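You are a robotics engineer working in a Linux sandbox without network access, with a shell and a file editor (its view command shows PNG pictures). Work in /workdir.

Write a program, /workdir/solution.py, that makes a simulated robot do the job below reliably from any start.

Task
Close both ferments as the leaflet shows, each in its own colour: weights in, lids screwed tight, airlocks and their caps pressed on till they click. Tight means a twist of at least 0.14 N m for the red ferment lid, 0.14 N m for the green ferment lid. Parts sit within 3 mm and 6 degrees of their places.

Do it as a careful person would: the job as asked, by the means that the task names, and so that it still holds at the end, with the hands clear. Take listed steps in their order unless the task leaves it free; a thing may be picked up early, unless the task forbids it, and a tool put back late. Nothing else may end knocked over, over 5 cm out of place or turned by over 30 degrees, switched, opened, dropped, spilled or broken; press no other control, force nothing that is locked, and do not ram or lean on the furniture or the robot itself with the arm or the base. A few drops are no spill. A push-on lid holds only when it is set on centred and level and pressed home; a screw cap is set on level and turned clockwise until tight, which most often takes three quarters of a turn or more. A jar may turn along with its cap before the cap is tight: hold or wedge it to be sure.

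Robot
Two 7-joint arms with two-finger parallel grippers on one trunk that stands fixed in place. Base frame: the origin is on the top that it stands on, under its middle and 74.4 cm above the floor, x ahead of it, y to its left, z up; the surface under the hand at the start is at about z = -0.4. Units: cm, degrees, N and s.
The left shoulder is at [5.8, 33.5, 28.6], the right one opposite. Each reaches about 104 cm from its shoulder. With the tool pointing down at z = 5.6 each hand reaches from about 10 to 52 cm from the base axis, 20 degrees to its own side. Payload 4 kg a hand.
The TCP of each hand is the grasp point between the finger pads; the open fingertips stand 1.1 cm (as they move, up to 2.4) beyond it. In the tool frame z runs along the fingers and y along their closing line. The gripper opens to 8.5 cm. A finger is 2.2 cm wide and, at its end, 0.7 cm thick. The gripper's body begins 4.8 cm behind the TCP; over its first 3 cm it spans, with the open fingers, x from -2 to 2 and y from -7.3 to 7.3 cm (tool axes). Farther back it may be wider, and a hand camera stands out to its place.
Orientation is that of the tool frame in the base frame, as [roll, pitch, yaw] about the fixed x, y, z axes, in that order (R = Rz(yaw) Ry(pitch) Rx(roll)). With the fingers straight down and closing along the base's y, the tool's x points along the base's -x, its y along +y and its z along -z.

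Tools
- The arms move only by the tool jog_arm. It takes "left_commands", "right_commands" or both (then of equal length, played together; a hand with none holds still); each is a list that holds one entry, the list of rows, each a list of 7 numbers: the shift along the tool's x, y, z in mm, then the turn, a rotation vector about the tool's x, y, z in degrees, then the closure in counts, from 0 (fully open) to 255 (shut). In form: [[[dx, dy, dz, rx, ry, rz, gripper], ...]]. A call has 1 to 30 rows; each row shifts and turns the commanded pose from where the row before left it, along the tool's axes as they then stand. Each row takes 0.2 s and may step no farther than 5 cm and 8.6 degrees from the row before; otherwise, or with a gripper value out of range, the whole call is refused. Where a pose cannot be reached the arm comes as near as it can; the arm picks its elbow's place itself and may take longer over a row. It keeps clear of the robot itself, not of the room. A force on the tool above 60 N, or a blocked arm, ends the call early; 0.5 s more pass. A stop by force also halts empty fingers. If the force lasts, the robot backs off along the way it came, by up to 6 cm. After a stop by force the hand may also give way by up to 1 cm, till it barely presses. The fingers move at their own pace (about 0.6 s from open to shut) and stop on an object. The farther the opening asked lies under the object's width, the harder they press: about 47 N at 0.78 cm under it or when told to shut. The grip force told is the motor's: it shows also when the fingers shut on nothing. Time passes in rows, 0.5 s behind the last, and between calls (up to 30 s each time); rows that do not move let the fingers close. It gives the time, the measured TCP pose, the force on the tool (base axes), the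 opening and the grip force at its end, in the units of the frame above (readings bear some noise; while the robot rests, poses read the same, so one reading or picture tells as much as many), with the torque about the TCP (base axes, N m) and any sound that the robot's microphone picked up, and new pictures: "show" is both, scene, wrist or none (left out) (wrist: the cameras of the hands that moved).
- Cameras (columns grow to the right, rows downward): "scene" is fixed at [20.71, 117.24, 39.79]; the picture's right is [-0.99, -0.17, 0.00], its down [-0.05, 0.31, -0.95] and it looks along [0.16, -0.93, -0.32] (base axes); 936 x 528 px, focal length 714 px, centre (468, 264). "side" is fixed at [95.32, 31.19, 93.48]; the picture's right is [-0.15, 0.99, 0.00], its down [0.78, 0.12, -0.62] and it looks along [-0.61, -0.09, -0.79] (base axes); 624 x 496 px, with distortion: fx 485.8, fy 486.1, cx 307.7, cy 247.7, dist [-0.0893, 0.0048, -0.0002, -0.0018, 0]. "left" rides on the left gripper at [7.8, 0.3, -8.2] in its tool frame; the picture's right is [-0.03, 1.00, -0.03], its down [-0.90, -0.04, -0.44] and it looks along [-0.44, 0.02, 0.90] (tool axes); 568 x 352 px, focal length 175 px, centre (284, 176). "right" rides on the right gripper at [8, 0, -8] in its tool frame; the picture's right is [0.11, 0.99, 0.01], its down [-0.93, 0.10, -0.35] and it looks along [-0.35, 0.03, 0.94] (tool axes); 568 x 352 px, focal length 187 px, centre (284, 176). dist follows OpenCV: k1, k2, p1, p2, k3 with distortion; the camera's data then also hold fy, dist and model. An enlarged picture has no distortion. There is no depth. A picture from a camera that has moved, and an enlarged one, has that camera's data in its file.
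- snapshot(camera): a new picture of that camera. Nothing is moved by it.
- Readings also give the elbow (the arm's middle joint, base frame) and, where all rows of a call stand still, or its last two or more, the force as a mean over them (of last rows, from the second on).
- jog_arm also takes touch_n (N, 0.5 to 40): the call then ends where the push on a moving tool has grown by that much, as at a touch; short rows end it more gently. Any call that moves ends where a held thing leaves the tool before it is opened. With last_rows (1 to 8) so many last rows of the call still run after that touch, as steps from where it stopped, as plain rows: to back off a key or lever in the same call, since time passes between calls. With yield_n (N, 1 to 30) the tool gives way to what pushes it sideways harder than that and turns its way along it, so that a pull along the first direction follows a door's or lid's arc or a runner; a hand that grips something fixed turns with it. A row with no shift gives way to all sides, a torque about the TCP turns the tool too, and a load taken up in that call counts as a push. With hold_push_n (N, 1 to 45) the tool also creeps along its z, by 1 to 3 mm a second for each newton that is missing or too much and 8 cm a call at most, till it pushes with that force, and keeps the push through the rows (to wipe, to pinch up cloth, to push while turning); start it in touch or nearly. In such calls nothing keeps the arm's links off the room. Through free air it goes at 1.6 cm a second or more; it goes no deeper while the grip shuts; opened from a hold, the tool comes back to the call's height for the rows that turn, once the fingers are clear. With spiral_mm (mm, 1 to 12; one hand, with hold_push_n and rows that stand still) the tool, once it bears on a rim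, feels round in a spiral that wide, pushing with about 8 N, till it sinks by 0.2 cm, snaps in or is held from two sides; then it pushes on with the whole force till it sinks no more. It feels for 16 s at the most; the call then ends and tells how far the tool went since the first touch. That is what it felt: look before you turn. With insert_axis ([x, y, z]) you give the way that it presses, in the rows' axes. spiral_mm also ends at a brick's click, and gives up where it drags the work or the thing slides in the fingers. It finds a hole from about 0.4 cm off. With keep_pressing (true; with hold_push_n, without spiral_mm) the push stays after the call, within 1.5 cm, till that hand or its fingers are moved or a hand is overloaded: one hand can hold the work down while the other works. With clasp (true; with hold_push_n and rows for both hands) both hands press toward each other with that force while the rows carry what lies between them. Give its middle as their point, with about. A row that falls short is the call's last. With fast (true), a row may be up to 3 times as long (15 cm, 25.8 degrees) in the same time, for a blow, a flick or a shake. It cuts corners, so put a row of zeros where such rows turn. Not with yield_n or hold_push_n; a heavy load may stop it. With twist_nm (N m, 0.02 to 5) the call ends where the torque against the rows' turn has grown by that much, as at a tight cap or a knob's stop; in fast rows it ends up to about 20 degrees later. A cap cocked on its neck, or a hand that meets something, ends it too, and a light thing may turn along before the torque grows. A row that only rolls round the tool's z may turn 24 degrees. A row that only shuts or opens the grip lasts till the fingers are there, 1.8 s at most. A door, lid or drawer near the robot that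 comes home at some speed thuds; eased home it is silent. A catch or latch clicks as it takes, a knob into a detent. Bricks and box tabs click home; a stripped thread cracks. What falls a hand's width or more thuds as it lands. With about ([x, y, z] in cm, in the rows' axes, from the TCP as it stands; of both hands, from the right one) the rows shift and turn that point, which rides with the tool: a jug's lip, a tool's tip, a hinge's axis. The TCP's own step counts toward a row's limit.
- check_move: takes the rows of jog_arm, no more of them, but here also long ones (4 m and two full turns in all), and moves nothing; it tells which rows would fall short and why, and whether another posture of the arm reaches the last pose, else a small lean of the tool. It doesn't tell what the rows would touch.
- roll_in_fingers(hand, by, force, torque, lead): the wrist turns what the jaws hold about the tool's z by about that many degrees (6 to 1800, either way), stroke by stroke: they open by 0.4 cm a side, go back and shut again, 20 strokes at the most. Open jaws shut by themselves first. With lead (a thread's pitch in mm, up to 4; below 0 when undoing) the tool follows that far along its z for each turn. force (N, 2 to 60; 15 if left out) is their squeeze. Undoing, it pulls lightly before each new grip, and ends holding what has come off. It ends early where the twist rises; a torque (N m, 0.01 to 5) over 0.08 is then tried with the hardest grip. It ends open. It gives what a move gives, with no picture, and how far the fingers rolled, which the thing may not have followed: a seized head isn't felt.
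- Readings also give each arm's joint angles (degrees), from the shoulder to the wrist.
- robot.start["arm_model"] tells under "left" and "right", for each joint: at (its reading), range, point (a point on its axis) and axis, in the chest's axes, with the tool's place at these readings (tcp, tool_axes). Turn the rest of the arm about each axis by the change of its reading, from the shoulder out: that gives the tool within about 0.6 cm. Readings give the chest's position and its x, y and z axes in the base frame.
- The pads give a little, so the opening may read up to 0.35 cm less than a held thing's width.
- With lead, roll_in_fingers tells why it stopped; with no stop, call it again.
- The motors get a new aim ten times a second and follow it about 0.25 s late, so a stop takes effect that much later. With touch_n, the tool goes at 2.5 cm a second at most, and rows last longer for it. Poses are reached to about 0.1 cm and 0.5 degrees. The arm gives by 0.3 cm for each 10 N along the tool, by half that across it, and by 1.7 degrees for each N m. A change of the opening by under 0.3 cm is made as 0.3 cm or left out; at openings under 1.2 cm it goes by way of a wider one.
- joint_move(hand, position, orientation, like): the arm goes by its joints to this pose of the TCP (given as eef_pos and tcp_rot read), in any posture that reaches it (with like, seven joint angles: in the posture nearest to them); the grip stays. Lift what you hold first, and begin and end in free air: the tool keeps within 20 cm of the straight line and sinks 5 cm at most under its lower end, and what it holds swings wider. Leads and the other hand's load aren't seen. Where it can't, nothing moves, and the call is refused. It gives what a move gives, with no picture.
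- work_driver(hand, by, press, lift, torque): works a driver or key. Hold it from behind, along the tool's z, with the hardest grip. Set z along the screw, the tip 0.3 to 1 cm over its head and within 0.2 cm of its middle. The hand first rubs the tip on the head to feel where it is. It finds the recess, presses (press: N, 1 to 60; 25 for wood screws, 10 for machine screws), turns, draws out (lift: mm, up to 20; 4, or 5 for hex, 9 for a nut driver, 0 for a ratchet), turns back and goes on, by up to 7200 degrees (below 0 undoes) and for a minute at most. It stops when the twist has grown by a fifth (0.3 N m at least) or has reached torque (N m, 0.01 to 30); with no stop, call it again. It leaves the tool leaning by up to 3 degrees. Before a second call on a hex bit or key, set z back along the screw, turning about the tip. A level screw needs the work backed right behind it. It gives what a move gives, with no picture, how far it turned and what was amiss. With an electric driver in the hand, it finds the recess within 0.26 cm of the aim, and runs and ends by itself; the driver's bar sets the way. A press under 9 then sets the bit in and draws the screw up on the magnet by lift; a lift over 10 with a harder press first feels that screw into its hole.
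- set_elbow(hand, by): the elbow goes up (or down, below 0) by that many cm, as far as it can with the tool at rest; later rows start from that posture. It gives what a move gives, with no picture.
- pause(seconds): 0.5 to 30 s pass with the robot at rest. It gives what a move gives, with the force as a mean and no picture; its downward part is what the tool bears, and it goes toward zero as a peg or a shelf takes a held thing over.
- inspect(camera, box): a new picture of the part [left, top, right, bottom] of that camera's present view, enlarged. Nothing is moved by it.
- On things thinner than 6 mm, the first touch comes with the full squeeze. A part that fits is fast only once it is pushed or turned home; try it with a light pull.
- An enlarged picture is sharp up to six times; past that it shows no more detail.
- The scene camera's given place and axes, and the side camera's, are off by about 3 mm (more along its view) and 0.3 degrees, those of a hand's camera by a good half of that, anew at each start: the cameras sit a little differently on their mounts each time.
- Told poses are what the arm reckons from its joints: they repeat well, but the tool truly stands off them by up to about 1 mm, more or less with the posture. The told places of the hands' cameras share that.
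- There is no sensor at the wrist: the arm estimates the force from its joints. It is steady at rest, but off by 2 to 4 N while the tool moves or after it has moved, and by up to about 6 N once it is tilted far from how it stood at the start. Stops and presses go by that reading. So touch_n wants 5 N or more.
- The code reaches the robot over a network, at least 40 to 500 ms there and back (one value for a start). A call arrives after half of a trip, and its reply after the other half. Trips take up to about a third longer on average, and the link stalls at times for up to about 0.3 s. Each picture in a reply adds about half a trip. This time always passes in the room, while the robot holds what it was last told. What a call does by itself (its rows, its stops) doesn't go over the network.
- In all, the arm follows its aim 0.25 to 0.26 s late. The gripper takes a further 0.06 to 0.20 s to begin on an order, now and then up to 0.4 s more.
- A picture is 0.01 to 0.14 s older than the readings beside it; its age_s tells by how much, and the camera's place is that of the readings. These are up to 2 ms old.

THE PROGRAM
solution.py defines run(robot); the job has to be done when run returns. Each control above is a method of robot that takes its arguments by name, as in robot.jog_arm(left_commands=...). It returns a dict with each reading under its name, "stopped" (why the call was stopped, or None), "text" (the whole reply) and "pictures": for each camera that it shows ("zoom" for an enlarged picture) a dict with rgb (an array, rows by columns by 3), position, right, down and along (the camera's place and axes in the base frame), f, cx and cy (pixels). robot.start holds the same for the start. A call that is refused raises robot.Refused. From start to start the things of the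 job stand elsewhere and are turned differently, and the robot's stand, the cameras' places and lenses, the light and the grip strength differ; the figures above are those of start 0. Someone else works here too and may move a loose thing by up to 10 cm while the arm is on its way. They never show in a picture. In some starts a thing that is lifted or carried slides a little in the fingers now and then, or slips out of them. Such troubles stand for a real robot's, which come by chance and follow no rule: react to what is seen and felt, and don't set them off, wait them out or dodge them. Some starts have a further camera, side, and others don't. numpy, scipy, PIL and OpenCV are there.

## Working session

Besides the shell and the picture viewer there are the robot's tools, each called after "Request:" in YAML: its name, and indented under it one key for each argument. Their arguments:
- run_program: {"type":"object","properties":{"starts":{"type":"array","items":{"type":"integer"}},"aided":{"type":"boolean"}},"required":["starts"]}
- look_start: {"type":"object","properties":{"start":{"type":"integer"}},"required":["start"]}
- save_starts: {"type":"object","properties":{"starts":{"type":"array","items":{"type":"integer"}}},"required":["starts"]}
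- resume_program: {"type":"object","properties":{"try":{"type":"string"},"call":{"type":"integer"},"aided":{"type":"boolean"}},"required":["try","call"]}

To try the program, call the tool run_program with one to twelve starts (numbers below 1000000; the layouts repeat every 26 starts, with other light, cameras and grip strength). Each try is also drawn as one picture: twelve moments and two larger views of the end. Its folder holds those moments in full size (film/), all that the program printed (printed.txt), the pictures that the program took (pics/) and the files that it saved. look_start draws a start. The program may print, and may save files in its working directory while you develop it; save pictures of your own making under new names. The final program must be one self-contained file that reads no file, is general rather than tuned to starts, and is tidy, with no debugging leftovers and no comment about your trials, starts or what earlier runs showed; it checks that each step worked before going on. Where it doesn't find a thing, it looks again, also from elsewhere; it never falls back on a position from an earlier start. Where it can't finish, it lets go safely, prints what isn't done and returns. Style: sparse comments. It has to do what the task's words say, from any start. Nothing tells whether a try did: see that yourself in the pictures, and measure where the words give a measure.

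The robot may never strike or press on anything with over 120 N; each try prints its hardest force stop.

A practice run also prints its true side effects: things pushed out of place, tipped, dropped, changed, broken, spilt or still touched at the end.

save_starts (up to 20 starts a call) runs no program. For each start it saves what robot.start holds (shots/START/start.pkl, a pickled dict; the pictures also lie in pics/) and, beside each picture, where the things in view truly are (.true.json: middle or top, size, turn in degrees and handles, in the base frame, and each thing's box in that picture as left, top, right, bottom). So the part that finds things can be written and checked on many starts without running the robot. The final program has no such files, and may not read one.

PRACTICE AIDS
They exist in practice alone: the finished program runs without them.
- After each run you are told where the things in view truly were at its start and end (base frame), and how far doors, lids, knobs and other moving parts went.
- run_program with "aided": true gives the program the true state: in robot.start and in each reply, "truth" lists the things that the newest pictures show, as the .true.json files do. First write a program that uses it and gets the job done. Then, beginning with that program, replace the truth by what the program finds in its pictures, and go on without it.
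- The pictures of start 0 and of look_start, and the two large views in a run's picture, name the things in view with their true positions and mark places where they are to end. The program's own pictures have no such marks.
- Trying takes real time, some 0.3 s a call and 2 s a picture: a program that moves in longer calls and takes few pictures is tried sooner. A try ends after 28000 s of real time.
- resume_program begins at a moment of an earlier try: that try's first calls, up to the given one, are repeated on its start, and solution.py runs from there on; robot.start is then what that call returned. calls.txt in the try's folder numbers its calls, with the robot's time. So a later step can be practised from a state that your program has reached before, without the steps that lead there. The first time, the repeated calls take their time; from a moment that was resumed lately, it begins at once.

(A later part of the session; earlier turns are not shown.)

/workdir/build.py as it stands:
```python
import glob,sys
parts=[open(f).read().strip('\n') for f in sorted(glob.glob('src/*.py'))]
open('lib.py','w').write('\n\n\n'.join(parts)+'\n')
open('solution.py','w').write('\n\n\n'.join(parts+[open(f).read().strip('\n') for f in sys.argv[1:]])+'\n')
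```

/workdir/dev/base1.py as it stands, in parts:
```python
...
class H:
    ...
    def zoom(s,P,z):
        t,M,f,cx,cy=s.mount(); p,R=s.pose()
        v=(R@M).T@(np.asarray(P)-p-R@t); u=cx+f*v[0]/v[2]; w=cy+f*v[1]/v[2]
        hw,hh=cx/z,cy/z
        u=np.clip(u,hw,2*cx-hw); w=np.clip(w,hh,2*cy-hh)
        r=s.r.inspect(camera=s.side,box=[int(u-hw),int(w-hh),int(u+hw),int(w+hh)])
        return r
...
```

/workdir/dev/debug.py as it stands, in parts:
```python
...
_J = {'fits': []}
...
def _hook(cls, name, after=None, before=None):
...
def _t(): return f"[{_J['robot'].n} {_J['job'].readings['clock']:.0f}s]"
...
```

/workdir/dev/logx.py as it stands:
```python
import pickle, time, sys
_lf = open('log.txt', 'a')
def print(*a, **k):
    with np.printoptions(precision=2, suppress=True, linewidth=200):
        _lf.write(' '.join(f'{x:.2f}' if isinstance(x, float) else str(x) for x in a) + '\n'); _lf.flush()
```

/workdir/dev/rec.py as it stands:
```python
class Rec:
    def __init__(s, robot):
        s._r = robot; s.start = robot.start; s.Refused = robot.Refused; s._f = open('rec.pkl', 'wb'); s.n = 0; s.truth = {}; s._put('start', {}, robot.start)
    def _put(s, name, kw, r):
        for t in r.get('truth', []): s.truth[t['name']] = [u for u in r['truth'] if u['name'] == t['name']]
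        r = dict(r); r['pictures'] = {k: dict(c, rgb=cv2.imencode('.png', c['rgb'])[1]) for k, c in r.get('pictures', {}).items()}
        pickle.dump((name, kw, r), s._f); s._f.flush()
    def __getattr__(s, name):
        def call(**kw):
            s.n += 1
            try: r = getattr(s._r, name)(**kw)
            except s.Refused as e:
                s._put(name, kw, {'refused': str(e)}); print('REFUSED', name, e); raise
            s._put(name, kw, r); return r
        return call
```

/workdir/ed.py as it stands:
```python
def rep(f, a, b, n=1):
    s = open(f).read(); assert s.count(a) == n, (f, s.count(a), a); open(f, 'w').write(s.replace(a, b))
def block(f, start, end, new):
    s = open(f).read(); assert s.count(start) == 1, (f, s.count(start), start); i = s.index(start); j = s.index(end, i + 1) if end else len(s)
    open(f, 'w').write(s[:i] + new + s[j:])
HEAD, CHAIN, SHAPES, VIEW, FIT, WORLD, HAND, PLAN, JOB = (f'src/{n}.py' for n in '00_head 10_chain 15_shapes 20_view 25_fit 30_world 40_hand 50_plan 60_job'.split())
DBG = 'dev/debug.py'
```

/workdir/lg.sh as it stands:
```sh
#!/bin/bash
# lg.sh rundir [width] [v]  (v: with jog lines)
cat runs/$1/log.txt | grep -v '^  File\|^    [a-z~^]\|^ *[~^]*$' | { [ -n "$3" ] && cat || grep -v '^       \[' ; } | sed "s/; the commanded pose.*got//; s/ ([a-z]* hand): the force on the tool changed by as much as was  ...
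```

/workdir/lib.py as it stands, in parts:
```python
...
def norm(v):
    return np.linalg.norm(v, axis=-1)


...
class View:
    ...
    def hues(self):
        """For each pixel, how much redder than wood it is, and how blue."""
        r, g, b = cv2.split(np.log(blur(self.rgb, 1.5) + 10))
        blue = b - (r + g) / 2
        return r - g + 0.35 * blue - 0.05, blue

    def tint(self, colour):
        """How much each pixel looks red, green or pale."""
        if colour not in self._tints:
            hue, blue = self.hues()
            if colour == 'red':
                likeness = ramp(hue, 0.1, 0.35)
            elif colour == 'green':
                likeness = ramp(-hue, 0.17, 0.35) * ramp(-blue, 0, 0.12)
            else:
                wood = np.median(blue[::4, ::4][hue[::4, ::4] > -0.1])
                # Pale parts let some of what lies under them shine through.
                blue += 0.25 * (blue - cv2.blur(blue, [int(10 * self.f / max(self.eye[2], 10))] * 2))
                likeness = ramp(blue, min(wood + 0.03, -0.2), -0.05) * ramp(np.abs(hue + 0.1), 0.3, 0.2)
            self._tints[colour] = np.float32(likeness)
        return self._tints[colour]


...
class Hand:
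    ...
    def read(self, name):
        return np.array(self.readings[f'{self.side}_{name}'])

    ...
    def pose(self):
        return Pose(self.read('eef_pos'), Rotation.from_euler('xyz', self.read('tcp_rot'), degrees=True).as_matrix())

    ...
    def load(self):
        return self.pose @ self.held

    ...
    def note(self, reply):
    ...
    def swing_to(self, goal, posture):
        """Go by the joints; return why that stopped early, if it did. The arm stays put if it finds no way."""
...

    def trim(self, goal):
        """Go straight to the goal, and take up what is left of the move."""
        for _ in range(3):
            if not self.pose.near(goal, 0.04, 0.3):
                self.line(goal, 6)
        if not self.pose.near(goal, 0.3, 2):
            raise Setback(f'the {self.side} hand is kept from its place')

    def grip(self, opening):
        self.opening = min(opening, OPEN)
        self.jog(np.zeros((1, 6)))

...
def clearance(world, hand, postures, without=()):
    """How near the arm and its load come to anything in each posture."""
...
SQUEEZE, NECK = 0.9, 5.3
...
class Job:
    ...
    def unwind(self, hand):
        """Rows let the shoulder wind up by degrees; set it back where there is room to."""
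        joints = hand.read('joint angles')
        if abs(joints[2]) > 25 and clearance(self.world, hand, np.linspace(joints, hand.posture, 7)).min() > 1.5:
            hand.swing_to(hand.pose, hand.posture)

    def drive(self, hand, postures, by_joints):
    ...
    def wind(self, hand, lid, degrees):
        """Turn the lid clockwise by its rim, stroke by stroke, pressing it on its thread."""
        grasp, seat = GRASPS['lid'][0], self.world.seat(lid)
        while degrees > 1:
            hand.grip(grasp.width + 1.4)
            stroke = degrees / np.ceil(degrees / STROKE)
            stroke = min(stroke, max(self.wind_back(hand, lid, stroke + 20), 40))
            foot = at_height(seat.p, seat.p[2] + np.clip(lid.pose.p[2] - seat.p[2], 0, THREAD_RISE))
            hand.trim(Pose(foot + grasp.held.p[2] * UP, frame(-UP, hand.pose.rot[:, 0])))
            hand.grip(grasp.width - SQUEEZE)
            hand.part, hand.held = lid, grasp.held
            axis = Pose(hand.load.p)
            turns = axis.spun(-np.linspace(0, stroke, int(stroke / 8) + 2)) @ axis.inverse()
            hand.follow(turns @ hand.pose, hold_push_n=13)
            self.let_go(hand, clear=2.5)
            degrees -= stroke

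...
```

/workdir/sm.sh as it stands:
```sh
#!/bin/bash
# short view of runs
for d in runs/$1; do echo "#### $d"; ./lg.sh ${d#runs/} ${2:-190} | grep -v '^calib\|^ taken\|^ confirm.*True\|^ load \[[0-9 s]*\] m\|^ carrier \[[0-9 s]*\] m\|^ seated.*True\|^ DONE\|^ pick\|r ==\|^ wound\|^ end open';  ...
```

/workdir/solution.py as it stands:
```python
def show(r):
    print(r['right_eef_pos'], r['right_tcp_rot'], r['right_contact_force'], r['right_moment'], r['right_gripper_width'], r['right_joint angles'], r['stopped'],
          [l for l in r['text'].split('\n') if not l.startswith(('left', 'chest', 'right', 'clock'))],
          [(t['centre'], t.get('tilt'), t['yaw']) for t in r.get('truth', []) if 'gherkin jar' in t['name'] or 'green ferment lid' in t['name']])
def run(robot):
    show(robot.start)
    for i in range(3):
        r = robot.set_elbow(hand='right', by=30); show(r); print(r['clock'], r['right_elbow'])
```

```bash
cd /workdir && cat src/25_fit.py src/30_world.py | head -400
```

```text
# ---------------------------------------------------------------- fitting outlines

FREE = (0.5, 0.5, 0.5, 10, 10, 10)
LEVEL = (1, 1, 1, 0.01, 0.01, 5)
SIDEWAYS = (1, 1, 0.02, 0.01, 0.01, 5)
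GRIPPED = (0.04, 0.02, 0.04, 0.3, 0.7, 0.3)
SLID = (0.08, 0.02, 0.12, 0.3, 1.5, 0.3)
RESTING = (0.1, 0.1, 0.02, 0.1, 0.1, 0.1)
FIXED = (0.02, 0.02, 0.02, 0.1, 0.1, 0.1)


@dataclass
class Fit:
    pose: Pose
    match: float

    def __lt__(self, other):
        return self.match < other.match


def doubled(normals):
    return np.stack([normals[..., 0] ** 2 - normals[..., 1] ** 2, 2 * normals[..., 0] * normals[..., 1]], -1)


def nearest_edges(view, pixels, normals, spread):
    """For each outline pixel, how far along its normal an edge lies, and how sure that is."""
    step = max(0.6, spread / 5)
    offsets = step * np.arange(-int(3 * spread / step) - 1, int(3 * spread / step) + 2)
    line = pixels[:, None] + offsets[:, None] * normals[:, None]
    aside = normals[:, None, ::-1] * [1, -1]
    tensor = sum(sample(view.tensor, line + k * aside) for k in (-1.5, 0, 1.5)) / 3
    across = dot(tensor[..., :2], doubled(normals)[:, None])
    strength = np.sqrt(np.maximum(2.5 * across - 1.5 * tensor[..., 2], 0))
    before, here, after = strength[:, :-2], strength[:, 1:-1], strength[:, 2:]
    peak = (here > before) & (here >= after)
    offsets = offsets[1:-1] + peak * 0.5 * step * (before - after) / np.minimum(before - 2 * here + after, -1e-6)
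    near = peak * np.exp(-0.5 * (offsets / spread) ** 2)
    sure = (near * here ** 2 / (here ** 2 + 1.5 * view.grain + 4)).max(1)
    share = (near * here) ** 2
    return (share * offsets).sum(1) / (share.sum(1) + 1e-9), sure


def refine(shape, pose, views, loose=FREE, pivot=None, start=0.25):
    """Move the pose till its outline lies on the edges in all views.

    loose tells how far it is expected to shift along and turn about the pivot's axes.
    Each picture may slide a little as well, since no camera's aim is known exactly.
    """
    pivot = pivot or pose
    stiffness = np.concatenate([1 / np.square(loose)] + [[(400 / view.f) ** 2] * 2 for view in views])
    state, moved = np.zeros(len(stiffness)), pose
    for spread in [*np.geomspace(start, 0.04, 9), 0.04, 0.04]:
        normal, gradient, found, length = np.diag(stiffness), -stiffness * state, 0, 0
        for i, view in enumerate(views):
            points, pixels, normals, lengths = view.trace(shape, moved)
            lengths = lengths * view.shows(points)
            if lengths.sum() < 1:
                continue
            points, pixels, normals, lengths = (item[lengths > 0] for item in (points, pixels, normals, lengths))
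            scale, slide = np.median(view.scale(points)), slice(6 + 2 * i, 8 + 2 * i)
            offsets, sure = nearest_edges(view, pixels + state[slide], normals, max(spread * scale, 1.0))
            pull = dot(view.project(points + 0.01 * np.eye(3)[:, None]) - pixels, normals).T * 100
            rows = np.zeros((len(points), len(state)))
            rows[:, :3] = pull @ pivot.rot
            rows[:, 3:6] = np.radians(np.cross(points - pivot.p, pull) @ pivot.rot)
            rows[:, slide] = normals
            weighted = rows.T * lengths * sure / (0.5 + (0.03 * scale) ** 2)
            normal, gradient = normal + weighted @ rows, gradient + weighted @ offsets
            found, length = found + lengths @ sure, length + lengths.sum()
        state = state + np.linalg.solve(normal, gradient)
        change = Pose(state[:3], Rotation.from_rotvec(state[3:6], degrees=True).as_matrix())
        moved = pivot @ change @ pivot.inverse() @ pose
    return Fit(moved, found / (length + 1))


def rank(shape, poses, shifts, views, spread, colour=None):
    """Score every pose at every shift by edge directions and colour, shaped (poses, shifts)."""
    count = len(poses.p)
    found, length, tinted, seen = np.zeros((4, count, len(shifts)))
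    batches = np.array_split(np.arange(count), 1 + count * (len(shifts) + 10) // 5000)
    for view in views:
        middle = shape.outline(poses[::1 + count // 50], view.eye)[0].mean((0, 1))
        slides = np.float32(view.project(middle + shifts) - view.project(middle))[:, None]
        for batch in batches:
            _, pixels, normals, lengths = view.trace(shape, poses[batch])
            edges = view.edges(np.float32(pixels)[:, None] + slides, spread * view.scale(middle))
            wanted = np.float32(np.dstack([doubled(normals) * lengths[..., None], 0 * lengths]))
            found[batch] += (edges.reshape(*edges.shape[:2], -1) @ wanted.reshape(len(batch), -1, 1))[..., 0]
            length[batch] += (edges[..., 2] @ np.float32(lengths)[..., None])[..., 0]
            if colour:
                inside = np.float32(view.project(poses[batch].place(shape.inside)))[:, None] + slides
                clear = sample(view.clear, inside)
                tinted[batch] += (sample(view.tint(colour), inside) * clear).sum(-1)
                seen[batch] += clear.sum(-1)
    return found / (0.5 * length + 0.5 * length.max() + 1) + 0.5 * tinted / (seen + 1)


def peaks(score, size, count):
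    """Indices of the highest local maxima."""
    tops = np.argwhere((score == ndimage.maximum_filter(score, size)) & (score > 0))
    return [tuple(top) for top in tops[np.argsort(-score[tuple(tops.T)])[:count]]]


def distinct_best(scores, axes, count, degrees):
    """Indices of the best scores whose axes lie at least so far apart."""
    for _ in range(count):
        i = scores.argmax()
        yield i
        scores = scores - 10 * (angle(axes, axes[i]) < degrees)


def blobs(shape, colour, views, area, floor, doubt):
    """Places within the area (x and y ranges) where all views show a patch of this colour."""
    radius = min(shape.core[0], 2.4)
    heights = np.arange(min(shape.radius, shape.height / 2), min(shape.core[2], 6) + THICK + 0.6)
    axes = [np.arange(*area[0], 0.4), np.arange(*area[1], 0.4), floor + heights]
    cells = grid(*axes).reshape(*map(len, axes), 3)
    total, seen = 0, 0
    for view in views:
        pixels = view.project(cells)
        clear = sample(view.clear, pixels)
        total, seen = total + clear * np.log(sample(view.tint(colour), pixels) + 0.15), seen + clear
    agreed = (np.exp(total / np.maximum(seen, 1)) - 0.15) * (seen >= min(2, len(views)))
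    patch = ndimage.gaussian_filter(agreed, (1.3 * radius, 1.3 * radius, 0))
    around = [np.roll(patch, at, (0, 1)) for at in np.rint(circle(shape.radius + 2.2)[:, :2] / 0.4).astype(int)]
    score = patch - np.quantile(around, 0.7, axis=0)
    tops = {top: score[top] * (1 - 2 * doubt(cells[top])) for top in peaks(score, (9, 9, 15), 40)}
    return [cells[top] for top in sorted(tops, key=tops.get)[-(9 if colour == 'pale' else 5):] if tops[top] > 0.05]


def track(shape, pose, views, distance=0.6, degrees=8.0, starts=1):
    """The best fit within this distance and lean of the pose."""
    middle = Pose(pose.at(shape.height / 2), pose.rot)
    leans = np.linspace(-degrees, degrees, 1 + 2 * int(np.ceil(degrees * max(shape.height, 4) / 48)))
    turns = Rotation.from_rotvec(grid(leans, leans, [0]), degrees=True).as_matrix()
    poses = middle @ Pose(np.zeros((len(turns), 3)), turns) @ middle.inverse() @ pose
    steps = np.linspace(-distance, distance, 7)
    shifts = grid(steps, steps, steps[1:-1])
    score = rank(shape, poses, shifts, views, distance / 6)
    fits = [refine(shape, poses[i].shifted(shifts[score[i].argmax()]), views, FREE, middle, distance / 4)
            for i in distinct_best(score.max(1), poses.axis, starts, 0.5 * degrees)]
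    return max(fits)


def polish(shape, pose, views):
    """The best fit near a rough one, whose lean may be far off if the part is flat."""
    return track(shape, pose, views, 0.7, 33 if shape.height < 3 else 10, starts=6)


def realign(shape, pose, views, loose):
    """The best fit of something that stands as before, but may have been nudged."""
    rough = track(shape, pose, views, 0.6, 0).pose.at(shape.height / 2) - pose.at(shape.height / 2)
    fits = [refine(shape, pose.shifted(shift), views, loose, start=0.12)
            for shift in (0, rough * loose[:3], *circle(0.3, 0, 4))]
    return max(fits, key=lambda fit: fit.match - 0.1 * norm(fit.pose.p - pose.p))


def fit_held(shape, tool, held, view):
    """The best fit of a part in the fingers, which leave it free only to slide and to pitch."""
    slides = grid(np.linspace(-0.9, 0.9, 19), np.linspace(-21, 21, 15), np.linspace(-1.6, 2.72, 28))
    doubts = np.abs(slides) @ [0.1, 0.004, 0.03]
    poses = tool @ Pose(slides * [1, 0, 1], turn(Y, slides[:, 1])) @ held
    score = rank(shape, poses, np.zeros((1, 3)), [view], 0.06)[:, 0] - doubts
    unmoved = refine(shape, tool @ held, [view], GRIPPED, tool, 0.12)
    results = [(unmoved.match + 0.03, unmoved)]
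    straight = np.flatnonzero(norm(slides[:, :2]) < 0.01)
    for i in [*np.argsort(-score)[:6], *straight[np.argsort(-score[straight])[:2]]]:
        fit = refine(shape, poses[i], [view], SLID, tool, 0.08)
        results.append((fit.match - doubts[i], fit))
    return max(results, key=lambda result: result[0])[1]


AXES = np.vstack([direction(tilt, np.linspace(0, 360, 1 + int(29 * np.sin(np.radians(tilt))), endpoint=False))
                  for tilt in (0, 18, 34, 50, 63, 76, 90, 104, 118, 134, 156, 180)])


def nearest_views(views, point):
    return sorted((view for view in views if view.shows(point)), key=lambda view: norm(view.eye - point))[:4]


def search(shape, colour, views, area, floor, doubt):
    """Scored fits of a part that rests in any attitude on the floor, or a board higher, within the area."""
    axes, steps = np.tile(AXES, (2, 1)), np.linspace(-1, 1, 9) * (0.8 + 0.1 * shape.height)
    shifts, guesses = grid(steps, steps, [0]), []
    for spot in blobs(shape, colour, views, area, floor, doubt):
        near = nearest_views(views, spot)
        feet = spot - np.mean(shape.core[1:]) * axes
        feet[:, 2] = floor + shape.underside(axes) + np.repeat([0, THICK], len(AXES))
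        poses = Pose(feet, frame(axes, [0.3, 0.4, 0.5]))
        score = rank(shape, poses, shifts, near, 0.5 * steps[5], colour)
        best = score.max(1) + 0.04 * (axes[:, 2] > 0.99) - 0.05 * (axes[:, 2] < -0.4)
        guesses += [(best[i] - doubt(spot), poses[i].shifted(shifts[score[i].argmax()]), near)
                    for i in distinct_best(best, axes, 3, 20)]
    for _, pose, near in sorted(guesses, key=lambda guess: -guess[0])[:8]:
        fit = track(shape, pose, near)
        if shape.ends_alike and fit.pose.axis[2] < 0:
            fit.pose = flipped(shape, fit.pose)
        tint = tint_of(shape, fit.pose, colour, near)
        shown = sum(view.shows(fit.pose.place(shape.cloud)).mean() for view in near)
        if tint > 0.25:
            yield fit.match + 0.2 * min(tint, 0.8) - 0.4 * ramp(shown, 1.8, 0.8), fit


def tint_of(shape, pose, colour, views):
    points = pose.place(shape.inside)
    values = [sample(view.tint(colour), view.project(points))[view.shows(points)] for view in views]
    return np.concatenate([[0], *values]).mean()


def flipped(shape, pose):
    return pose @ Pose(shape.flip * UP, DOWN)


def openness(shape, pose, views):
    """How much the foot end of a cup looks like its open one: dark within, and with the right edges."""
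    darkness = []
    for view in views:
        grey = view.rgb.mean(2, np.float32)
        rim = np.max([sample(grey, view.project(pose.place(circle(r))))
                      for r in np.linspace(shape.bore, shape.radius - 0.04, 4)], axis=0)
        inside = sample(grey, view.project(pose.place(circle(0.75 * shape.bore))))
        darkness.append(np.median(np.log((rim + 10) / (inside + 10))))
    this_way, other_way = (refine(shape, way, views).match for way in (pose, flipped(shape, pose)))
    return np.mean(darkness) + 3 * (this_way - other_way)


def camera_correction(tool, views):
    """How a hand camera sits off its told place, judged by where it sees the open pads."""
    camera, steps = views[0].camera, np.linspace(-0.56, 0.56, 17)
    shifts = grid(steps, steps, steps) @ camera.rot.T
    best = shifts[rank(PADS, tool.shifted(shifts), np.zeros((1, 3)), views, 0.03).argmax()]
    fit = refine(PADS, tool.shifted(best), views, (0.5, 0.5, 0.5, 0.01, 0.01, 0.3), camera, 0.05)
    return camera.inverse() @ tool @ fit.pose.inverse() @ camera, fit.match


def find_slabs(slab, views, area, heights, count):
    """Fits of a slab that lies flat within the area at one of these heights, the best first."""
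    cell, half = 0.4, 40
    points, steps, _ = slab.outline(ORIGIN, np.array([1, 1, 1e3]))
    flat = steps / np.sqrt(norm(steps))[:, None]
    levels, yaws = np.unique(points[steps[:, 2] == 0, 2].round(1)), np.arange(0, 180, 4)
    xs, ys = np.arange(*area[0], cell), np.arange(*area[1], cell)
    score = np.zeros((len(heights), len(yaws), len(xs), len(ys)), np.float32)
    for (i, height), level in itertools.product(enumerate(heights), levels):
        cells = grid(xs, ys, [height + level]).reshape(len(xs), len(ys), 3)
        total, seen = 0, 0.7
        for view in views:
            pixels = view.project(cells)
            edges = view.edges(pixels, 0.2 * view.f / (view.eye[2] - height))
            ways = unit(view.project(cells + 0.1 * direction(90, [0, 45])[:, None, None]) - pixels)
            total, seen = total - dot(edges[..., :2], doubled(ways)), seen + edges[..., 2]
        chosen = points[:, 2].round(1) == level
        for j, rot in enumerate(turn(UP, yaws)):
            kernel = np.zeros((2 * half + 1, 2 * half + 1, 2), np.float32)
            at = np.rint(points[chosen] @ rot.T / cell).astype(int) + half
            np.add.at(kernel, (at[:, 0], at[:, 1]), doubled(flat[chosen] @ rot.T))
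            score[i, j] += sum(cv2.filter2D(np.float32(total[k] / seen), -1, kernel[..., k]) for k in (0, 1))
    fits = []
    for x, y in peaks(score.max((0, 1)), 11, count):
        i, j = np.unravel_index(score[..., x, y].argmax(), score.shape[:2])
        poses = [Pose(np.array([xs[x], ys[y], heights[i]]), turn(UP, yaws[j] + more)) for more in (0, 180)]
        fits.append(max(refine(slab, pose, views, LEVEL, start=0.4) for pose in poses))
    return sorted(fits, reverse=True)


def surface_points(views, table):
    """Points on textured surfaces, by stereo between pictures taken a few cm apart."""
    main = views[0]
    logs = [np.log(blur(view.rgb, 0.7) + 20) for view in views]
    texture, *others = (image - blur(image, 3) for image in logs)
    power = blur(dot(texture, texture), 1.8)
    pixels = grid(*map(np.arange, power.shape))[:, ::-1].reshape(*power.shape, 2)
    rays = np.dstack([(pixels - main.centre) / main.f, np.ones_like(power)]) @ main.axes
    corners = ([120, 120, 240, 240], [200, 360, 360, 200])
    nearness, step = np.linspace(1 / 150, 1 / (main.eye[2] - table - 29), 110, retstep=True)
    score = np.zeros((len(nearness), *power.shape), np.float32)
    for layer, near in zip(score, nearness):
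        level = main.eye - rays[corners] / rays[corners][:, 2:] / near
        for view, other in zip(views[1:], others):
            move = cv2.getPerspectiveTransform(np.float32(view.project(level)), np.float32(pixels[corners]))
            moved = cv2.warpPerspective(other, move, power.shape[::-1])
            layer += blur(dot(texture, moved), 1.8) / (power + blur(dot(moved, moved), 1.8) + 0.0006)
    best = np.array([rows.argmax(0) for rows in score.swapaxes(0, 1)]).clip(1, len(nearness) - 2)
    before, here, after = (np.take_along_axis(score, best[None] + i, 0)[0] for i in (-1, 0, 1))
    for i, layer in enumerate(score):
        layer[np.abs(best - i) < 5] = -1
    sure = np.int16(best * ((here > 0.75) & (here > score.max(0) + 0.12) & (rays[..., 2] < -0.2)) * main.clear)
    cv2.filterSpeckles(sure, 0, 25, 1)
    near = nearness[best] + 0.5 * step * (before - after) / np.minimum(before - 2 * here + after, -1e-6)
    chosen = (sure > 0) & (dot(texture, texture) > power)
    return main.eye - rays[chosen] / rays[chosen][:, 2:] / near[chosen][:, None]
# ---------------------------------------------------------------- what is where

BENCH = ((2, 64), (-76, 82))
COLOURS = ('red', 'green')
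ARM_POST = Round([(7, -2, 1), (5.2, 0, 21), (6.5, 21, 36)])
MAST = [(Round([(8, -2, 12)]), ORIGIN), (Round([(3, 0, 80)]), Pose(10 * UP, turn(Y, -16)))]
# Each kind of part: what carries it, the height of its foot on that, and how far it slides in.
SEATS = {
    'jar': (None, 0.2, 1.9),
    'weight': ('jar', 7.83, 3.67),
    'lid': ('jar', 10.22, 1.28),
    'airlock': ('lid', 0.78, 1.22),
    'bell': ('airlock', 3.22, 5.28),
    'cap': ('airlock', 7.67, 0.83),
}


@dataclass(eq=False)
class Part:
    kind: str
    ferment: str
    pose: Pose = None
    fitted: bool = False
    astray: bool = False
    tries: int = 0
    false_places: list = field(default_factory=list)
    bumps: list = field(default_factory=list)

    @property
    def shape(self):
        return SHAPES[self.kind]

    @property
    def colour(self):
        return 'pale' if self.kind in ('weight', 'bell') else self.ferment

    @property
    def entry(self):
        return SEATS[self.kind][2]

    @property
    def middle(self):
        return self.pose.at(self.shape.height / 2)

    @property
    def lies_either_way(self):
        """Whether its ends can't be told apart from above."""
        return self.kind in ('jar', 'bell', 'cap') and abs(self.pose.axis[2]) < 0.5

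    def __str__(self):
        return f"{self.ferment} ferment's {self.kind}"


class World:
    """The table, the stand, the boards, the parts, and all other things as a field of distances."""

    CELL, CORNER, SIZE = 0.7, np.array([-10, -95, -3]), (140, 272, 60)

    def __init__(self, shoulders):
        self.parts = {(colour, kind): Part(kind, colour) for kind in SHAPES for colour in COLOURS}
        self.posts = [(ARM_POST, Pose(at_height(shoulder, 0))) for shoulder in shoulders] + MAST
        self.table, self.stand, self.boards = 0, None, []
        self.sockets = {}
        self.clutter = np.full(self.SIZE, 50, np.float32)

    def ring(self, colour):
        return self.stand @ self.sockets[colour][0]

    def carrier(self, part):
        return self.parts.get((part.ferment, SEATS[part.kind][0]))

    def stack(self, colour):
        return [part for part in self.parts.values() if part.fitted and part.ferment == colour]

    def seat(self, part):
        carrier = self.carrier(part)
        return (carrier.pose if carrier else self.ring(part.ferment)) @ Pose(SEATS[part.kind][1] * UP)

    def read_furniture(self, views):
        stands = find_slabs(STAND, views, BENCH, (-0.9, 0.1), 3)
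        if not stands or stands[0].match < 0.4:
            raise Setback('the stand is not in sight')

        def redder_first(stand):
            labels = np.array([(stand @ place).place(LABEL) for place, _ in STAND.sockets])
            hues = [sample(view.hues()[0], view.project(labels)).mean(1) for view in views if view.shows(labels).all()]
            return sum(first - second for first, second in hues)

        ways = [stands[0].pose @ Pose(np.zeros(3), turn(UP, yaw)) for yaw in (0, 180)]
        ways[1] = ways[1].shifted(ways[0].place(RING_MIDDLE)[0] - ways[1].place(RING_MIDDLE)[0])
        self.stand = refine(STAND, max(ways, key=lambda way: abs(redder_first(way))), views, LEVEL).pose
        self.sockets = dict(zip(COLOURS, STAND.sockets[::1 if redder_first(self.stand) > 0 else -1]))
        self.table = self.stand.p[2]
        self.boards = []
        for fit in find_slabs(BOARD, views, BENCH, [self.table], 7):
            apart = all(norm(fit.pose.p - slab.p) > 12 for slab in [self.stand, *self.boards])
            if apart and fit.match > 0.45 and tint_of(BOARD, fit.pose, 'pale', views) < 0.3:
                self.boards.append(Pose(at_height(fit.pose.p, self.table), fit.pose.rot))
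        del self.boards[len(COLOURS):]
        for part in self.parts.values():
            if part.fitted:
                part.pose = self.seat(part)

    def perches(self):
        """The tops of what is on the stand, where a falling part may come to rest."""
        for colour in COLOURS:
            tops = [part.pose.at(part.shape.height) for part in self.stack(colour)]
            yield max([self.ring(colour).at(RING.height), *tops], key=lambda top: top[2])
```

```bash
cd /workdir && cat > tmp/e.py <<'EOF'
from ed import *
rep(VIEW, """                wood = np.median(blue[::4, ::4][hue[::4, ::4] > -0.1])
""", """                sparse = hue[::4, ::4]
                wood = np.median(blue[::4, ::4][sparse >= min(-0.1, np.quantile(sparse, 0.95))])
""")
rep(JOB, '''        """Rows let the shoulder wind up by degrees; set it back where there is room to."""
        joints = hand.read('joint angles')
        if abs(joints[2]) > 25 and clearance(self.world, hand, np.linspace(joints, hand.posture, 7)).min() > 1.5:
            hand.swing_to(hand.pose, hand.posture)
''', '''        """Rows let the elbow sag sideways by degrees; set it upright where there is room to."""
        sag = abs(hand.read('joint angles')[2])
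        # From far down, a move by the joints would swing the tool wide.
        if sag > 45:
            hand.raise_elbow()
        postures = np.linspace(hand.read('joint angles'), hand.posture, 9)
        if sag > 25 and clearance(self.world, hand, postures).min() > 1.5:
            hand.swing_to(hand.pose, hand.posture)
''')
rep(HAND, '''    def trim(self, goal):
''', '''    def raise_elbow(self):
        with contextlib.suppress(self.robot.Refused):
            self.note(self.robot.set_elbow(hand=self.side, by=30))

    def trim(self, goal):
''')
rep(JOB, '''            hand.grip(grasp.width - SQUEEZE)
            hand.part, hand.held = lid, grasp.held
''', '''            hand.part, hand.held = lid, grasp.held
            hand.grip(grasp.width - SQUEEZE)
''')
EOF
./e; cat dr.sh; grep -n "def joint_move\|def check_move\|def set_elbow" dev/*.py
cat > tmp/t.py <<'EOF'
from lib import *
import glob, json
for f in sorted(glob.glob('runs/049_start308/pics/*zoom.png')):
    j = json.load(open(f[:-3] + 'json'))
    v = object.__new__(View); v.rgb = cv2.imread(f)[..., ::-1]
    hue, blue = v.hues(); s = (hue[::4, ::4] > -0.1).mean()
    if s < 0.06: print(f, round(s, 4), np.quantile(hue, [.5, .95]).round(2), np.median(blue).round(2))
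EOF
./py tmp/t.py
```

```text
unused: [] long: [] lines 1998
#!/bin/bash
# dr.sh 'python list expr'
cd /workdir; ./py -c pass
PYTHONPATH=$PYTHONPATH:/workdir python3 dev/dry.py "list($1)[0::2]" > tmp/o1.txt 2>&1 &
PYTHONPATH=$PYTHONPATH:/workdir python3 dev/dry.py "list($1)[1::2]" > tmp/o2.txt 2>&1; wait
cat tmp/o1.txt tmp/o2.txt > tmp/o.txt; echo "$(grep -c '^##' tmp/o.txt) runs, $(grep -c '^Not done' tmp/o.txt) not done"
awk '/^##/{h=$0;n=0;next} {if(h){print h;h=""}; if(n++<5||/^Not/)print}' tmp/o.txt | sed 's/  */ /g' | cut -c1-190
dev/dry.py:61:    def check_move(s, left_commands=None, right_commands=None):
dev/dry.py:68:    def joint_move(s, hand, position, orientation, like):
runs/049_start308/pics/246_zoom.png 0.0 [-0.13 -0.12] -0.36
runs/049_start308/pics/248_zoom.png 0.0 [-0.19 -0.13] -0.6
```

```bash
cd /workdir && cat >> dev/debug.py <<'EOF'
_hook(Hand, 'raise_elbow', lambda h, r: print('   ELBOW', _t(), _J['j3'], '->', h.read('joint angles')[2], 'moved', float(norm(h.pose.p - _J['p3'])), h.readings['stopped'] or ''), lambda h: _J.update(j3=h.read('joint angles')[2], p3=h.pose.p))
EOF
python3 build.py dev/logx.py dev/rec.py dev/debug.py
```

```text
(no output)
```

Request:
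run_program:
  starts: [303,308,205,60]
  aided: true

```text
start 303: the program ran to its end; ended at 1266 s after 779 calls; force stops 0; side effects: none; picture: runs/058_start303/film.png
truly, at the start (base frame, cm): ferment stand middle [21.6, 1.8, 1.5], turned -63.0 degrees; chilli jar middle [43.1, 20.7, 2.8], turned 83.0 degrees; pickle weight middle [25.7, 23.9, 2.5], turned -115.0 degrees; airlock bell middle [27.4, 41.7, 3.0], turned 63.0 degrees; gherkin jar middle [24.6, -46.0, 6.8], turned -104.0 degrees; pickle weight middle [15.4, -45.1, 2.5], turned -98.0 degrees; airlock bell middle [29.1, -22.5, 0.9], turned 174.0 degrees; red ferment lid middle [27.3, 47.1, 1.8], turned -154.0 degrees; red airlock middle [20.9, 32.1, 2.7], turned -97.0 degrees; red airlock cap middle [39.9, 40.3, 1.4], turned 70.0 degrees; green ferment lid middle [16.6, -36.2, 2.1], turned -98.0 degrees; green airlock middle [24.2, -27.4, 2.7], turned -111.0 degrees; green airlock cap middle [16.6, -26.3, 1.7], turned -126.0 degrees; butter muslin middle [55.3, -1.4, 3.0], its own corners [[42.6, 2.4, 3.7], [50.3, -8.6, 0.3], [55.1, -13.0, 1.8], [55.2, -0.8, 6.4]], 28% lying open; enamel tray middle [53.0, -4.5, 1.1], turned -96.0 degrees; blue t-shirt middle [53.4, -36.3, 3.1], its own corners (two of the hem, then the upper outer ends) [[55.9, -35.2, 0.0], [54.8, -38.9, 1.2], [51.1, -29.0, 0.0], [55.9, -43.9, 0.0]], the middle of its top edge [48.8, -35.2, 0.0], 20% lying open
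truly, at the end (base frame, cm): ferment stand middle [21.6, 1.8, 1.5], turned -63.0 degrees; chilli jar middle [19.4, 7.0, 7.1], turned -117.0 degrees; pickle weight middle [19.5, 7.1, 10.6], turned -149.0 degrees; airlock bell middle [19.2, 6.9, 17.5], turned 19.0 degrees; gherkin jar middle [24.3, -3.0, 7.1], turned 3.0 degrees; pickle weight middle [24.2, -3.0, 10.6], turned -36.0 degrees; airlock bell middle [24.3, -3.0, 17.5], turned 8.0 degrees; red ferment lid middle [19.4, 7.0, 12.6], turned -12.0 degrees; red airlock middle [19.4, 7.0, 16.6], turned 22.0 degrees; red airlock cap middle [19.4, 7.0, 20.6], turned -76.0 degrees; green ferment lid middle [24.3, -3.0, 12.6], turned 157.0 degrees; green airlock middle [24.3, -3.0, 16.6], turned -22.0 degrees; green airlock cap middle [24.3, -3.0, 20.6], turned -164.0 degrees; address label middle [10.1, -86.3, 7.4], turned -98.0 degrees; label feeder middle [12.7, -86.6, 3.6], turned -98.0 degrees; fruit leather box middle [-1.4, -78.6, 2.1], turned -94.0 degrees

start 308: the program ran to its end; ended at 1212 s after 761 calls; force stops 0; side effects: none; picture: runs/058_start308/film.png
truly, at the start (base frame, cm): ferment stand middle [17.8, -11.1, 1.0], turned -107.0 degrees; chilli jar middle [35.7, 15.5, 6.3], turned 52.0 degrees; pickle weight middle [23.9, 19.0, 1.9], turned -173.0 degrees; airlock bell middle [33.9, 40.2, 2.4], turned 155.0 degrees; gherkin jar middle [24.5, -50.7, 6.3], turned -111.0 degrees; pickle weight middle [15.6, -48.6, 1.9], turned -105.0 degrees; airlock bell middle [28.9, -31.2, 2.4], turned 74.0 degrees; red ferment lid middle [31.3, 30.2, 1.5], turned -34.0 degrees; red airlock middle [41.5, 32.3, 2.1], turned -82.0 degrees; red airlock cap middle [30.0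, 37.5, 1.2], turned -103.0 degrees; green ferment lid middle [17.9, -39.9, 1.5], turned -105.0 degrees; green airlock middle [26.8, -42.4, 4.8], turned -105.0 degrees; green airlock cap middle [20.1, -31.7, 1.2], turned -91.0 degrees; ferment leaflet middle [60.1, 21.1, 12.6], turned -97.0 degrees; butter muslin middle [56.2, -12.7, 2.5], its own corners [[43.2, -10.3, 3.2], [52.2, -20.3, -0.3], [57.2, -24.2, 1.3], [56.1, -12.1, 5.9]], 28% lying open; enamel tray middle [54.3, -16.0, 0.6], turned -90.0 degrees
truly, at the end (base frame, cm): ferment stand middle [17.9, -11.1, 1.0], turned -106.0 degrees; chilli jar middle [19.9, -5.8, 6.6], turned 63.0 degrees; pickle weight middle [19.9, -5.9, 10.0], turned -177.0 degrees; airlock bell middle [19.8, -5.7, 16.9], turned 85.0 degrees; gherkin jar middle [16.8, -16.5, 6.6], turned -116.0 degrees; pickle weight middle [16.8, -16.6, 10.0], turned -6.0 degrees; airlock bell middle [16.8, -16.6, 16.9], turned 83.0 degrees; red ferment lid middle [19.9, -5.8, 12.0], turned 168.0 degrees; red airlock middle [19.9, -5.8, 16.1], turned 28.0 degrees; red airlock cap middle [19.9, -5.8, 20.1], turned -167.0 degrees; green ferment lid middle [16.8, -16.5, 12.0], turned -146.0 degrees; green airlock middle [16.8, -16.5, 16.1], turned -61.0 degrees; green airlock cap middle [16.8, -16.5, 20.1], turned -79.0 degrees; address label middle [8.4, -92.3, 6.8], turned -99.0 degrees; label feeder middle [11.0, -92.7, 3.1], turned -99.0 degrees

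start 205: the program ran to its end; ended at 1061 s after 708 calls; force stops 0; side effects: none; picture: runs/058_start205/film.png
truly, at the start (base frame, cm): ferment stand middle [18.6, 17.7, 0.8], turned -71.0 degrees; chilli jar middle [19.8, 52.1, 6.1], turned 6.0 degrees; pickle weight middle [8.4, 52.6, 1.8], turned -167.0 degrees; airlock bell middle [12.5, 58.6, 2.3], turned 33.0 degrees; gherkin jar middle [37.4, -14.5, 6.1], turned -83.0 degrees; pickle weight middle [28.5, -16.9, 1.8], turned -77.0 degrees; airlock bell middle [40.8, -4.6, 1.1], turned 128.0 degrees; red ferment lid middle [10.4, 65.9, 1.4], turned 170.0 degrees; red airlock middle [20.1, 65.9, 2.0], turned -17.0 degrees; red airlock cap middle [15.9, 74.7, 1.0], turned -21.0 degrees; green ferment lid middle [26.4, -8.2, 1.4], turned -77.0 degrees; green airlock middle [35.4, -6.1, 4.6], turned -77.0 degrees; green airlock cap middle [23.3, 0.3, 1.0], turned 62.0 degrees; ferment leaflet middle [39.6, 70.5, 12.4], turned -77.0 degrees; butter muslin middle [44.7, 36.4, 2.4], its own corners [[31.5, 37.9, 3.1], [41.0, 28.5, -0.4], [46.4, 25.0, 1.2], [44.5, 37.0, 5.7]], 28% lying open; gherkin board middle [30.9, -7.6, 0.4], turned -77.0 degrees
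truly, at the end (base frame, cm): ferment stand middle [18.6, 17.7, 0.8], turned -71.0 degrees; chilli jar middle [17.0, 23.2, 6.4], turned -104.0 degrees; pickle weight middle [16.9, 23.3, 9.9], turned 97.0 degrees; airlock bell middle [16.9, 23.2, 16.8], turned -70.0 degrees; gherkin jar middle [20.6, 12.6, 6.4], turned -96.0 degrees; pickle weight middle [20.7, 12.6, 9.9], turned -132.0 degrees; airlock bell middle [20.6, 12.7, 16.8], turned 112.0 degrees; red ferment lid middle [17.0, 23.2, 11.9], turned -60.0 degrees; red airlock middle [17.0, 23.2, 15.9], turned 4.0 degrees; red airlock cap middle [17.0, 23.2, 20.0], turned 168.0 degrees; green ferment lid middle [20.6, 12.6, 11.9], turned -149.0 degrees; green airlock middle [20.6, 12.6, 15.9], turned -72.0 degrees; green airlock cap middle [20.6, 12.6, 20.0], turned 96.0 degrees; little honey jar middle [18.0, -70.3, 2.6], turned -69.0 degrees; mint tea caddy middle [28.1, -67.4, 2.7], turned -87.0 degrees; ferment leaflet middle [39.6, 70.5, 12.4], turned -77.0 degrees

start 60: the program ran to its end; ended at 1218 s after 710 calls; force stops 0; side effects: none; picture: runs/058_start60/film.png
truly, at the start (base frame, cm): ferment stand middle [22.6, 0.7, 0.8], turned -55.0 degrees; chilli jar middle [17.6, 39.2, 6.1], turned -94.0 degrees; pickle weight middle [21.0, 19.8, 1.4], turned -2.0 degrees; airlock bell middle [20.2, 48.4, 0.2], turned 176.0 degrees; gherkin jar middle [35.7, -43.6, 6.1], turned -90.0 degrees; pickle weight middle [26.5, -44.9, 1.8], turned -84.0 degrees; airlock bell middle [38.5, -37.7, 2.3], turned -82.0 degrees; red ferment lid middle [17.0, 28.6, 1.4], turned 119.0 degrees; red airlock middle [31.9, 26.7, 1.9], turned 130.0 degrees; red airlock cap middle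 [32.9, 32.8, 0.6], turned 14.0 degrees; green ferment lid middle [25.6, -35.9, 1.4], turned -84.0 degrees; green airlock middle [34.8, -35.0, 4.6], turned -84.0 degrees; green airlock cap middle [21.5, -25.9, 1.0], turned 67.0 degrees; ferment leaflet middle [50.7, 31.1, 12.4], turned -81.0 degrees; butter muslin middle [50.9, -3.1, 2.3], its own corners [[37.7, -2.7, 2.9], [48.0, -11.2, -0.4], [53.5, -14.3, 1.2], [50.6, -2.5, 5.7]], 29% lying open; enamel tray middle [49.5, -6.6, 0.4], turned -81.0 degrees
truly, at the end (base frame, cm): ferment stand middle [22.8, 0.7, 0.8], turned -55.0 degrees; chilli jar middle [19.7, 5.6, 6.4], turned -177.0 degrees; pickle weight middle [19.8, 5.5, 9.9], turned 19.0 degrees; airlock bell middle [19.6, 5.6, 16.8], turned -33.0 degrees; gherkin jar middle [26.3, -3.8, 6.4], turned -33.0 degrees; pickle weight middle [26.3, -3.7, 9.9], turned -42.0 degrees; airlock bell middle [26.3, -3.7, 16.8], turned -28.0 degrees; red ferment lid middle [19.7, 5.6, 11.9], turned 9.0 degrees; red airlock middle [19.7, 5.6, 15.9], turned 22.0 degrees; red airlock cap middle [19.7, 5.6, 20.0], turned 154.0 degrees; green ferment lid middle [26.3, -3.8, 11.9], turned -164.0 degrees; green airlock middle [26.3, -3.8, 15.9], turned -34.0 degrees; green airlock cap middle [26.3, -3.8, 20.0], turned 57.0 degrees; address label middle [32.1, -88.1, 6.7], turned -84.0 degrees; fruit leather box middle [19.0, -83.4, 0.9], turned -80.0 degrees; little jam jar middle [8.7, -85.5, 2.6], turned -76.0 degrees
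```

```bash
cd /workdir; ./sm.sh '058*' 150
```

```text
#### runs/058_start205
 ELBOW [47 52s] 64.10 -> 53.60 moved 0.04 
[86 83s] survey table -0.84 stand [18.49 17.65 -0.84] 2
 red lid at [ 9.89 65.87 1.09] tilt 0.5 err [-0.51 -0.03 -0.31] true tilt 0
 red cap at [15.62 74.41 0.8 ] tilt 28.4 err [-0.28 -0.29 -0.2 ] true tilt 0
 ELBOW [88 118s] 64.80 -> 54.10 moved 0.05 
 ELBOW [121 172s] 62.40 -> 44.00 moved 0.05 
 carrier [140 202s] EXC m 0.67 0.65 moved [0. 0. 0.] 
Setback: the green jar slipped out.
 seek ('at [ 37.61 -14. 5.95] tilt 0.2 err [-0.09 0. -0.15] true tilt 0', 0.62) [([37.7, -14.0, 6.1], 0)]
 HUNT [149 214s] green jar at [ 37.61 -14. 5.95] tilt 0.2 err [-0.09 0. -0.15] true tilt 0
 ELBOW [246 382s] 45.70 -> 22.30 moved 0.04 
 ELBOW [286 450s] 51.80 -> 51.80 moved 0.07 
 ELBOW [309 504s] 53.20 -> 39.00 moved 0.04 
 ELBOW [343 548s] -51.60 -> -10.00 moved 0.06 
 ELBOW [359 568s] -79.40 -> -3.40 moved 0.12 
 ELBOW [375 589s] -73.40 -> -8.50 moved 0.03 
 ELBOW [389 605s] -72.00 -> -18.20 moved 0.07 
 tight [407 630s] [0.32 0.08] turned 449.00
 ELBOW [437 662s] -84.00 -> -14.70 moved 0.05 
 ELBOW [454 687s] -90.40 -> -6.10 moved 0.07 
 ELBOW [470 706s] -46.50 -> -24.00 moved 0.04 
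 tight [488 729s] [0.39 0.09] turned 448.00
 ELBOW [490 735s] 49.50 -> 34.90 moved 0.02 
 confirm [550 826s] False [0.04, 0.05] m 0.04 0.05 0.03 at [12.33 58.24 2.47] tilt 0.6 err [-5.37 4.84 1.07] true tilt 89 
Setback: the red bell is not where it was.
 seek ('at [17.74 53.38 1.58] tilt 87.6 err [ 0.04 -0.02 0.18] true tilt 89', 0.78) [([17.7, 53.4, 1.4], 89), ([40.8, -4.6, 1.1], 0)]
 HUNT [559 838s] red bell at [17.74 53.38 1.58] tilt 87.6 err [ 0.04 -0.02 0.18] true tilt 89
 ends [565 848s] at [17.74 53.38 1.58] tilt 87.6 err [ 0.04 -0.02 0.18] true tilt 89 [0.88, 0.73]
 ELBOW [706 1056s] 64.10 -> 51.90 moved 0.06 
Both ferments are closed.
[708 1061s] END 1421.92
#### runs/058_start303
 ELBOW [8 20s] 64.90 -> 58.10 moved 0.00 
 ELBOW [48 62s] 53.70 -> 24.20 moved 0.03 
[87 95s] survey table 0.05 stand [21.55 1.73 0.05] 2
 green jar at [ 24.69 -45.65 7.18] tilt 15.4 err [0.09 0.35 0.38] true tilt 0
 ends [99 152s] at [43.13 20.67 2.88] tilt 89.5 err [ 0.03 -0.03 0.08] true tilt 90 [0.56, 0.38]
 ELBOW [136 218s] 64.20 -> 51.10 moved 0.00 
 confirm [173 272s] False [0.11, 0.14] m 0.11 0.11 0.12 at [25.73 23.88 2.67] tilt 1.0 err [-5.67 -0.22 0.17] true tilt 0 
Setback: the red weight is not where it was.
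 ELBOW [178 285s] 49.50 -> 22.70 moved 0.08 
 seek ('at [31.46 24.02 2.47] tilt 3.3 err [ 0.06 -0.08 -0.03] true tilt 0', 0.8) [([31.4, 24.1, 2.5], 0), ([15.4, -45.1, 2.5], 0)]
 HUNT [188 301s] red weight at [31.46 24.02 2.47] tilt 3.3 err [ 0.06 -0.08 -0.03] true tilt 0
 ELBOW [224 357s] 53.80 -> 53.80 moved 0.02 
 ELBOW [315 492s] 46.70 -> 46.70 moved 0.02 
 ELBOW [330 517s] 92.10 -> 52.70 moved 0.03 
 tight [362 562s] [0.32 0.15] turned 449.00
 ELBOW [365 577s] 49.90 -> 26.90 moved 0.06 
 ELBOW [414 652s] -91.80 -> -24.10 moved 0.04 
 ELBOW [431 678s] -97.50 -> -3.80 moved 0.01 
 ELBOW [447 699s] -58.20 -> -14.50 moved 0.08 
 tight [465 722s] [0.39 0.03] turned 450.00
 ELBOW [467 730s] 51.40 -> 29.20 moved 0.02 
 ELBOW [528 836s] -48.30 -> -9.90 moved 0.02 
 ELBOW [570 908s] -47.10 -> -47.10 moved 0.02 
 ELBOW [604 962s] 52.30 -> 52.30 moved 0.01 
 ends [613 980s] at [ 29.21 -22.5 1.04] tilt 89.5 err [ 0.11 -0. 0.14] true tilt 89 [0.83, 0.71]
 ELBOW [706 1150s] 46.40 -> 46.40 moved 0.00 
Both ferments are closed.
[779 1265s] END 1650.29
#### runs/058_start308
 ELBOW [4 8s] -50.40 -> -40.50 moved 0.05 
 ELBOW [48 60s] 57.70 -> 34.70 moved 0.12 
[87 96s] survey table -0.59 stand [ 17.72 -10.96 -0.59] 2
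 ELBOW [189 282s] 46.00 -> 20.30 moved 0.06 
 ELBOW [278 415s] 80.00 -> 34.30 moved 0.06 
 ELBOW [295 440s] 72.50 -> 36.40 moved 0.05 
 ELBOW [311 463s] 51.30 -> 33.80 moved 0.15 
 tight [328 487s] [0.38 0.05] turned 450.00
 ELBOW [402 613s] 60.00 -> 26.30 moved 0.06 
 tight [434 657s] [0.28 0.13] turned 452.00
 ELBOW [436 663s] 48.70 -> 39.20 moved 0.08 
 ELBOW [518 798s] 52.20 -> 52.20 moved 0.01 
 ELBOW [534 825s] -53.60 -> -42.80 moved 0.04 
 ELBOW [625 974s] 61.70 -> 39.00 moved 0.07 
 confirm [690 1087s] False [0.19, 0.31] m 0.10 0.33 0.45 at [ 20.26 -31.6 1.44] tilt 0.9 err [-6.44 2.6 0.24] true tilt 0 
Setback: the green cap is not where it was.
 seek ('at [ 26.74 -34.06 1.49] tilt 1.8 err [0.04 0.14 0.29] true tilt 0', 0.81) [([26.7, -34.2, 1.2], 0)]
 HUNT [699 1099s] green cap at [ 26.74 -34.06 1.49] tilt 1.8 err [0.04 0.14 0.29] true tilt 0
 ELBOW [759 1203s] 88.70 -> 124.90 moved 0.14 
Both ferments are closed.
[761 1212s] END 1624.70
#### runs/058_start60
 ELBOW [8 20s] 111.20 -> 111.20 moved 0.08 
 ELBOW [48 68s] 49.90 -> 49.90 moved 0.01 
[87 110s] survey table -0.77 stand [22.61 0.66 -0.77] 2
 ELBOW [89 147s] 56.10 -> 32.50 moved 0.07 
 ELBOW [140 243s] -49.10 -> -17.40 moved 0.03 
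 ELBOW [311 526s] -97.00 -> -30.60 moved 0.02 
 ELBOW [328 554s] -86.00 -> -16.40 moved 0.05 
 ELBOW [344 578s] -47.10 -> 2.20 moved 0.04 
 tight [362 604s] [0.47 0.13] turned 449.00
 ELBOW [417 707s] 69.60 -> 36.60 moved 0.07 
 ELBOW [434 735s] 81.60 -> 18.30 moved 0.01 
 tight [465 781s] [ 0.26 -0.01] turned 449.00
 ends [533 911s] at [20.41 48.41 0.17] tilt 89.3 err [ 0.21 0.01 -0.03] true tilt 89 [0.73, 0.74]
 ELBOW [535 918s] 50.60 -> 14.50 moved 0.03 
 ELBOW [584 1004s] 48.40 -> 23.20 moved 0.17 
 ELBOW [620 1068s] 48.40 -> 48.40 moved 0.00 
 ELBOW [708 1212s] 46.40 -> 46.40 moved 0.02 
Both ferments are closed.
[710 1218s] END 1641.90
```

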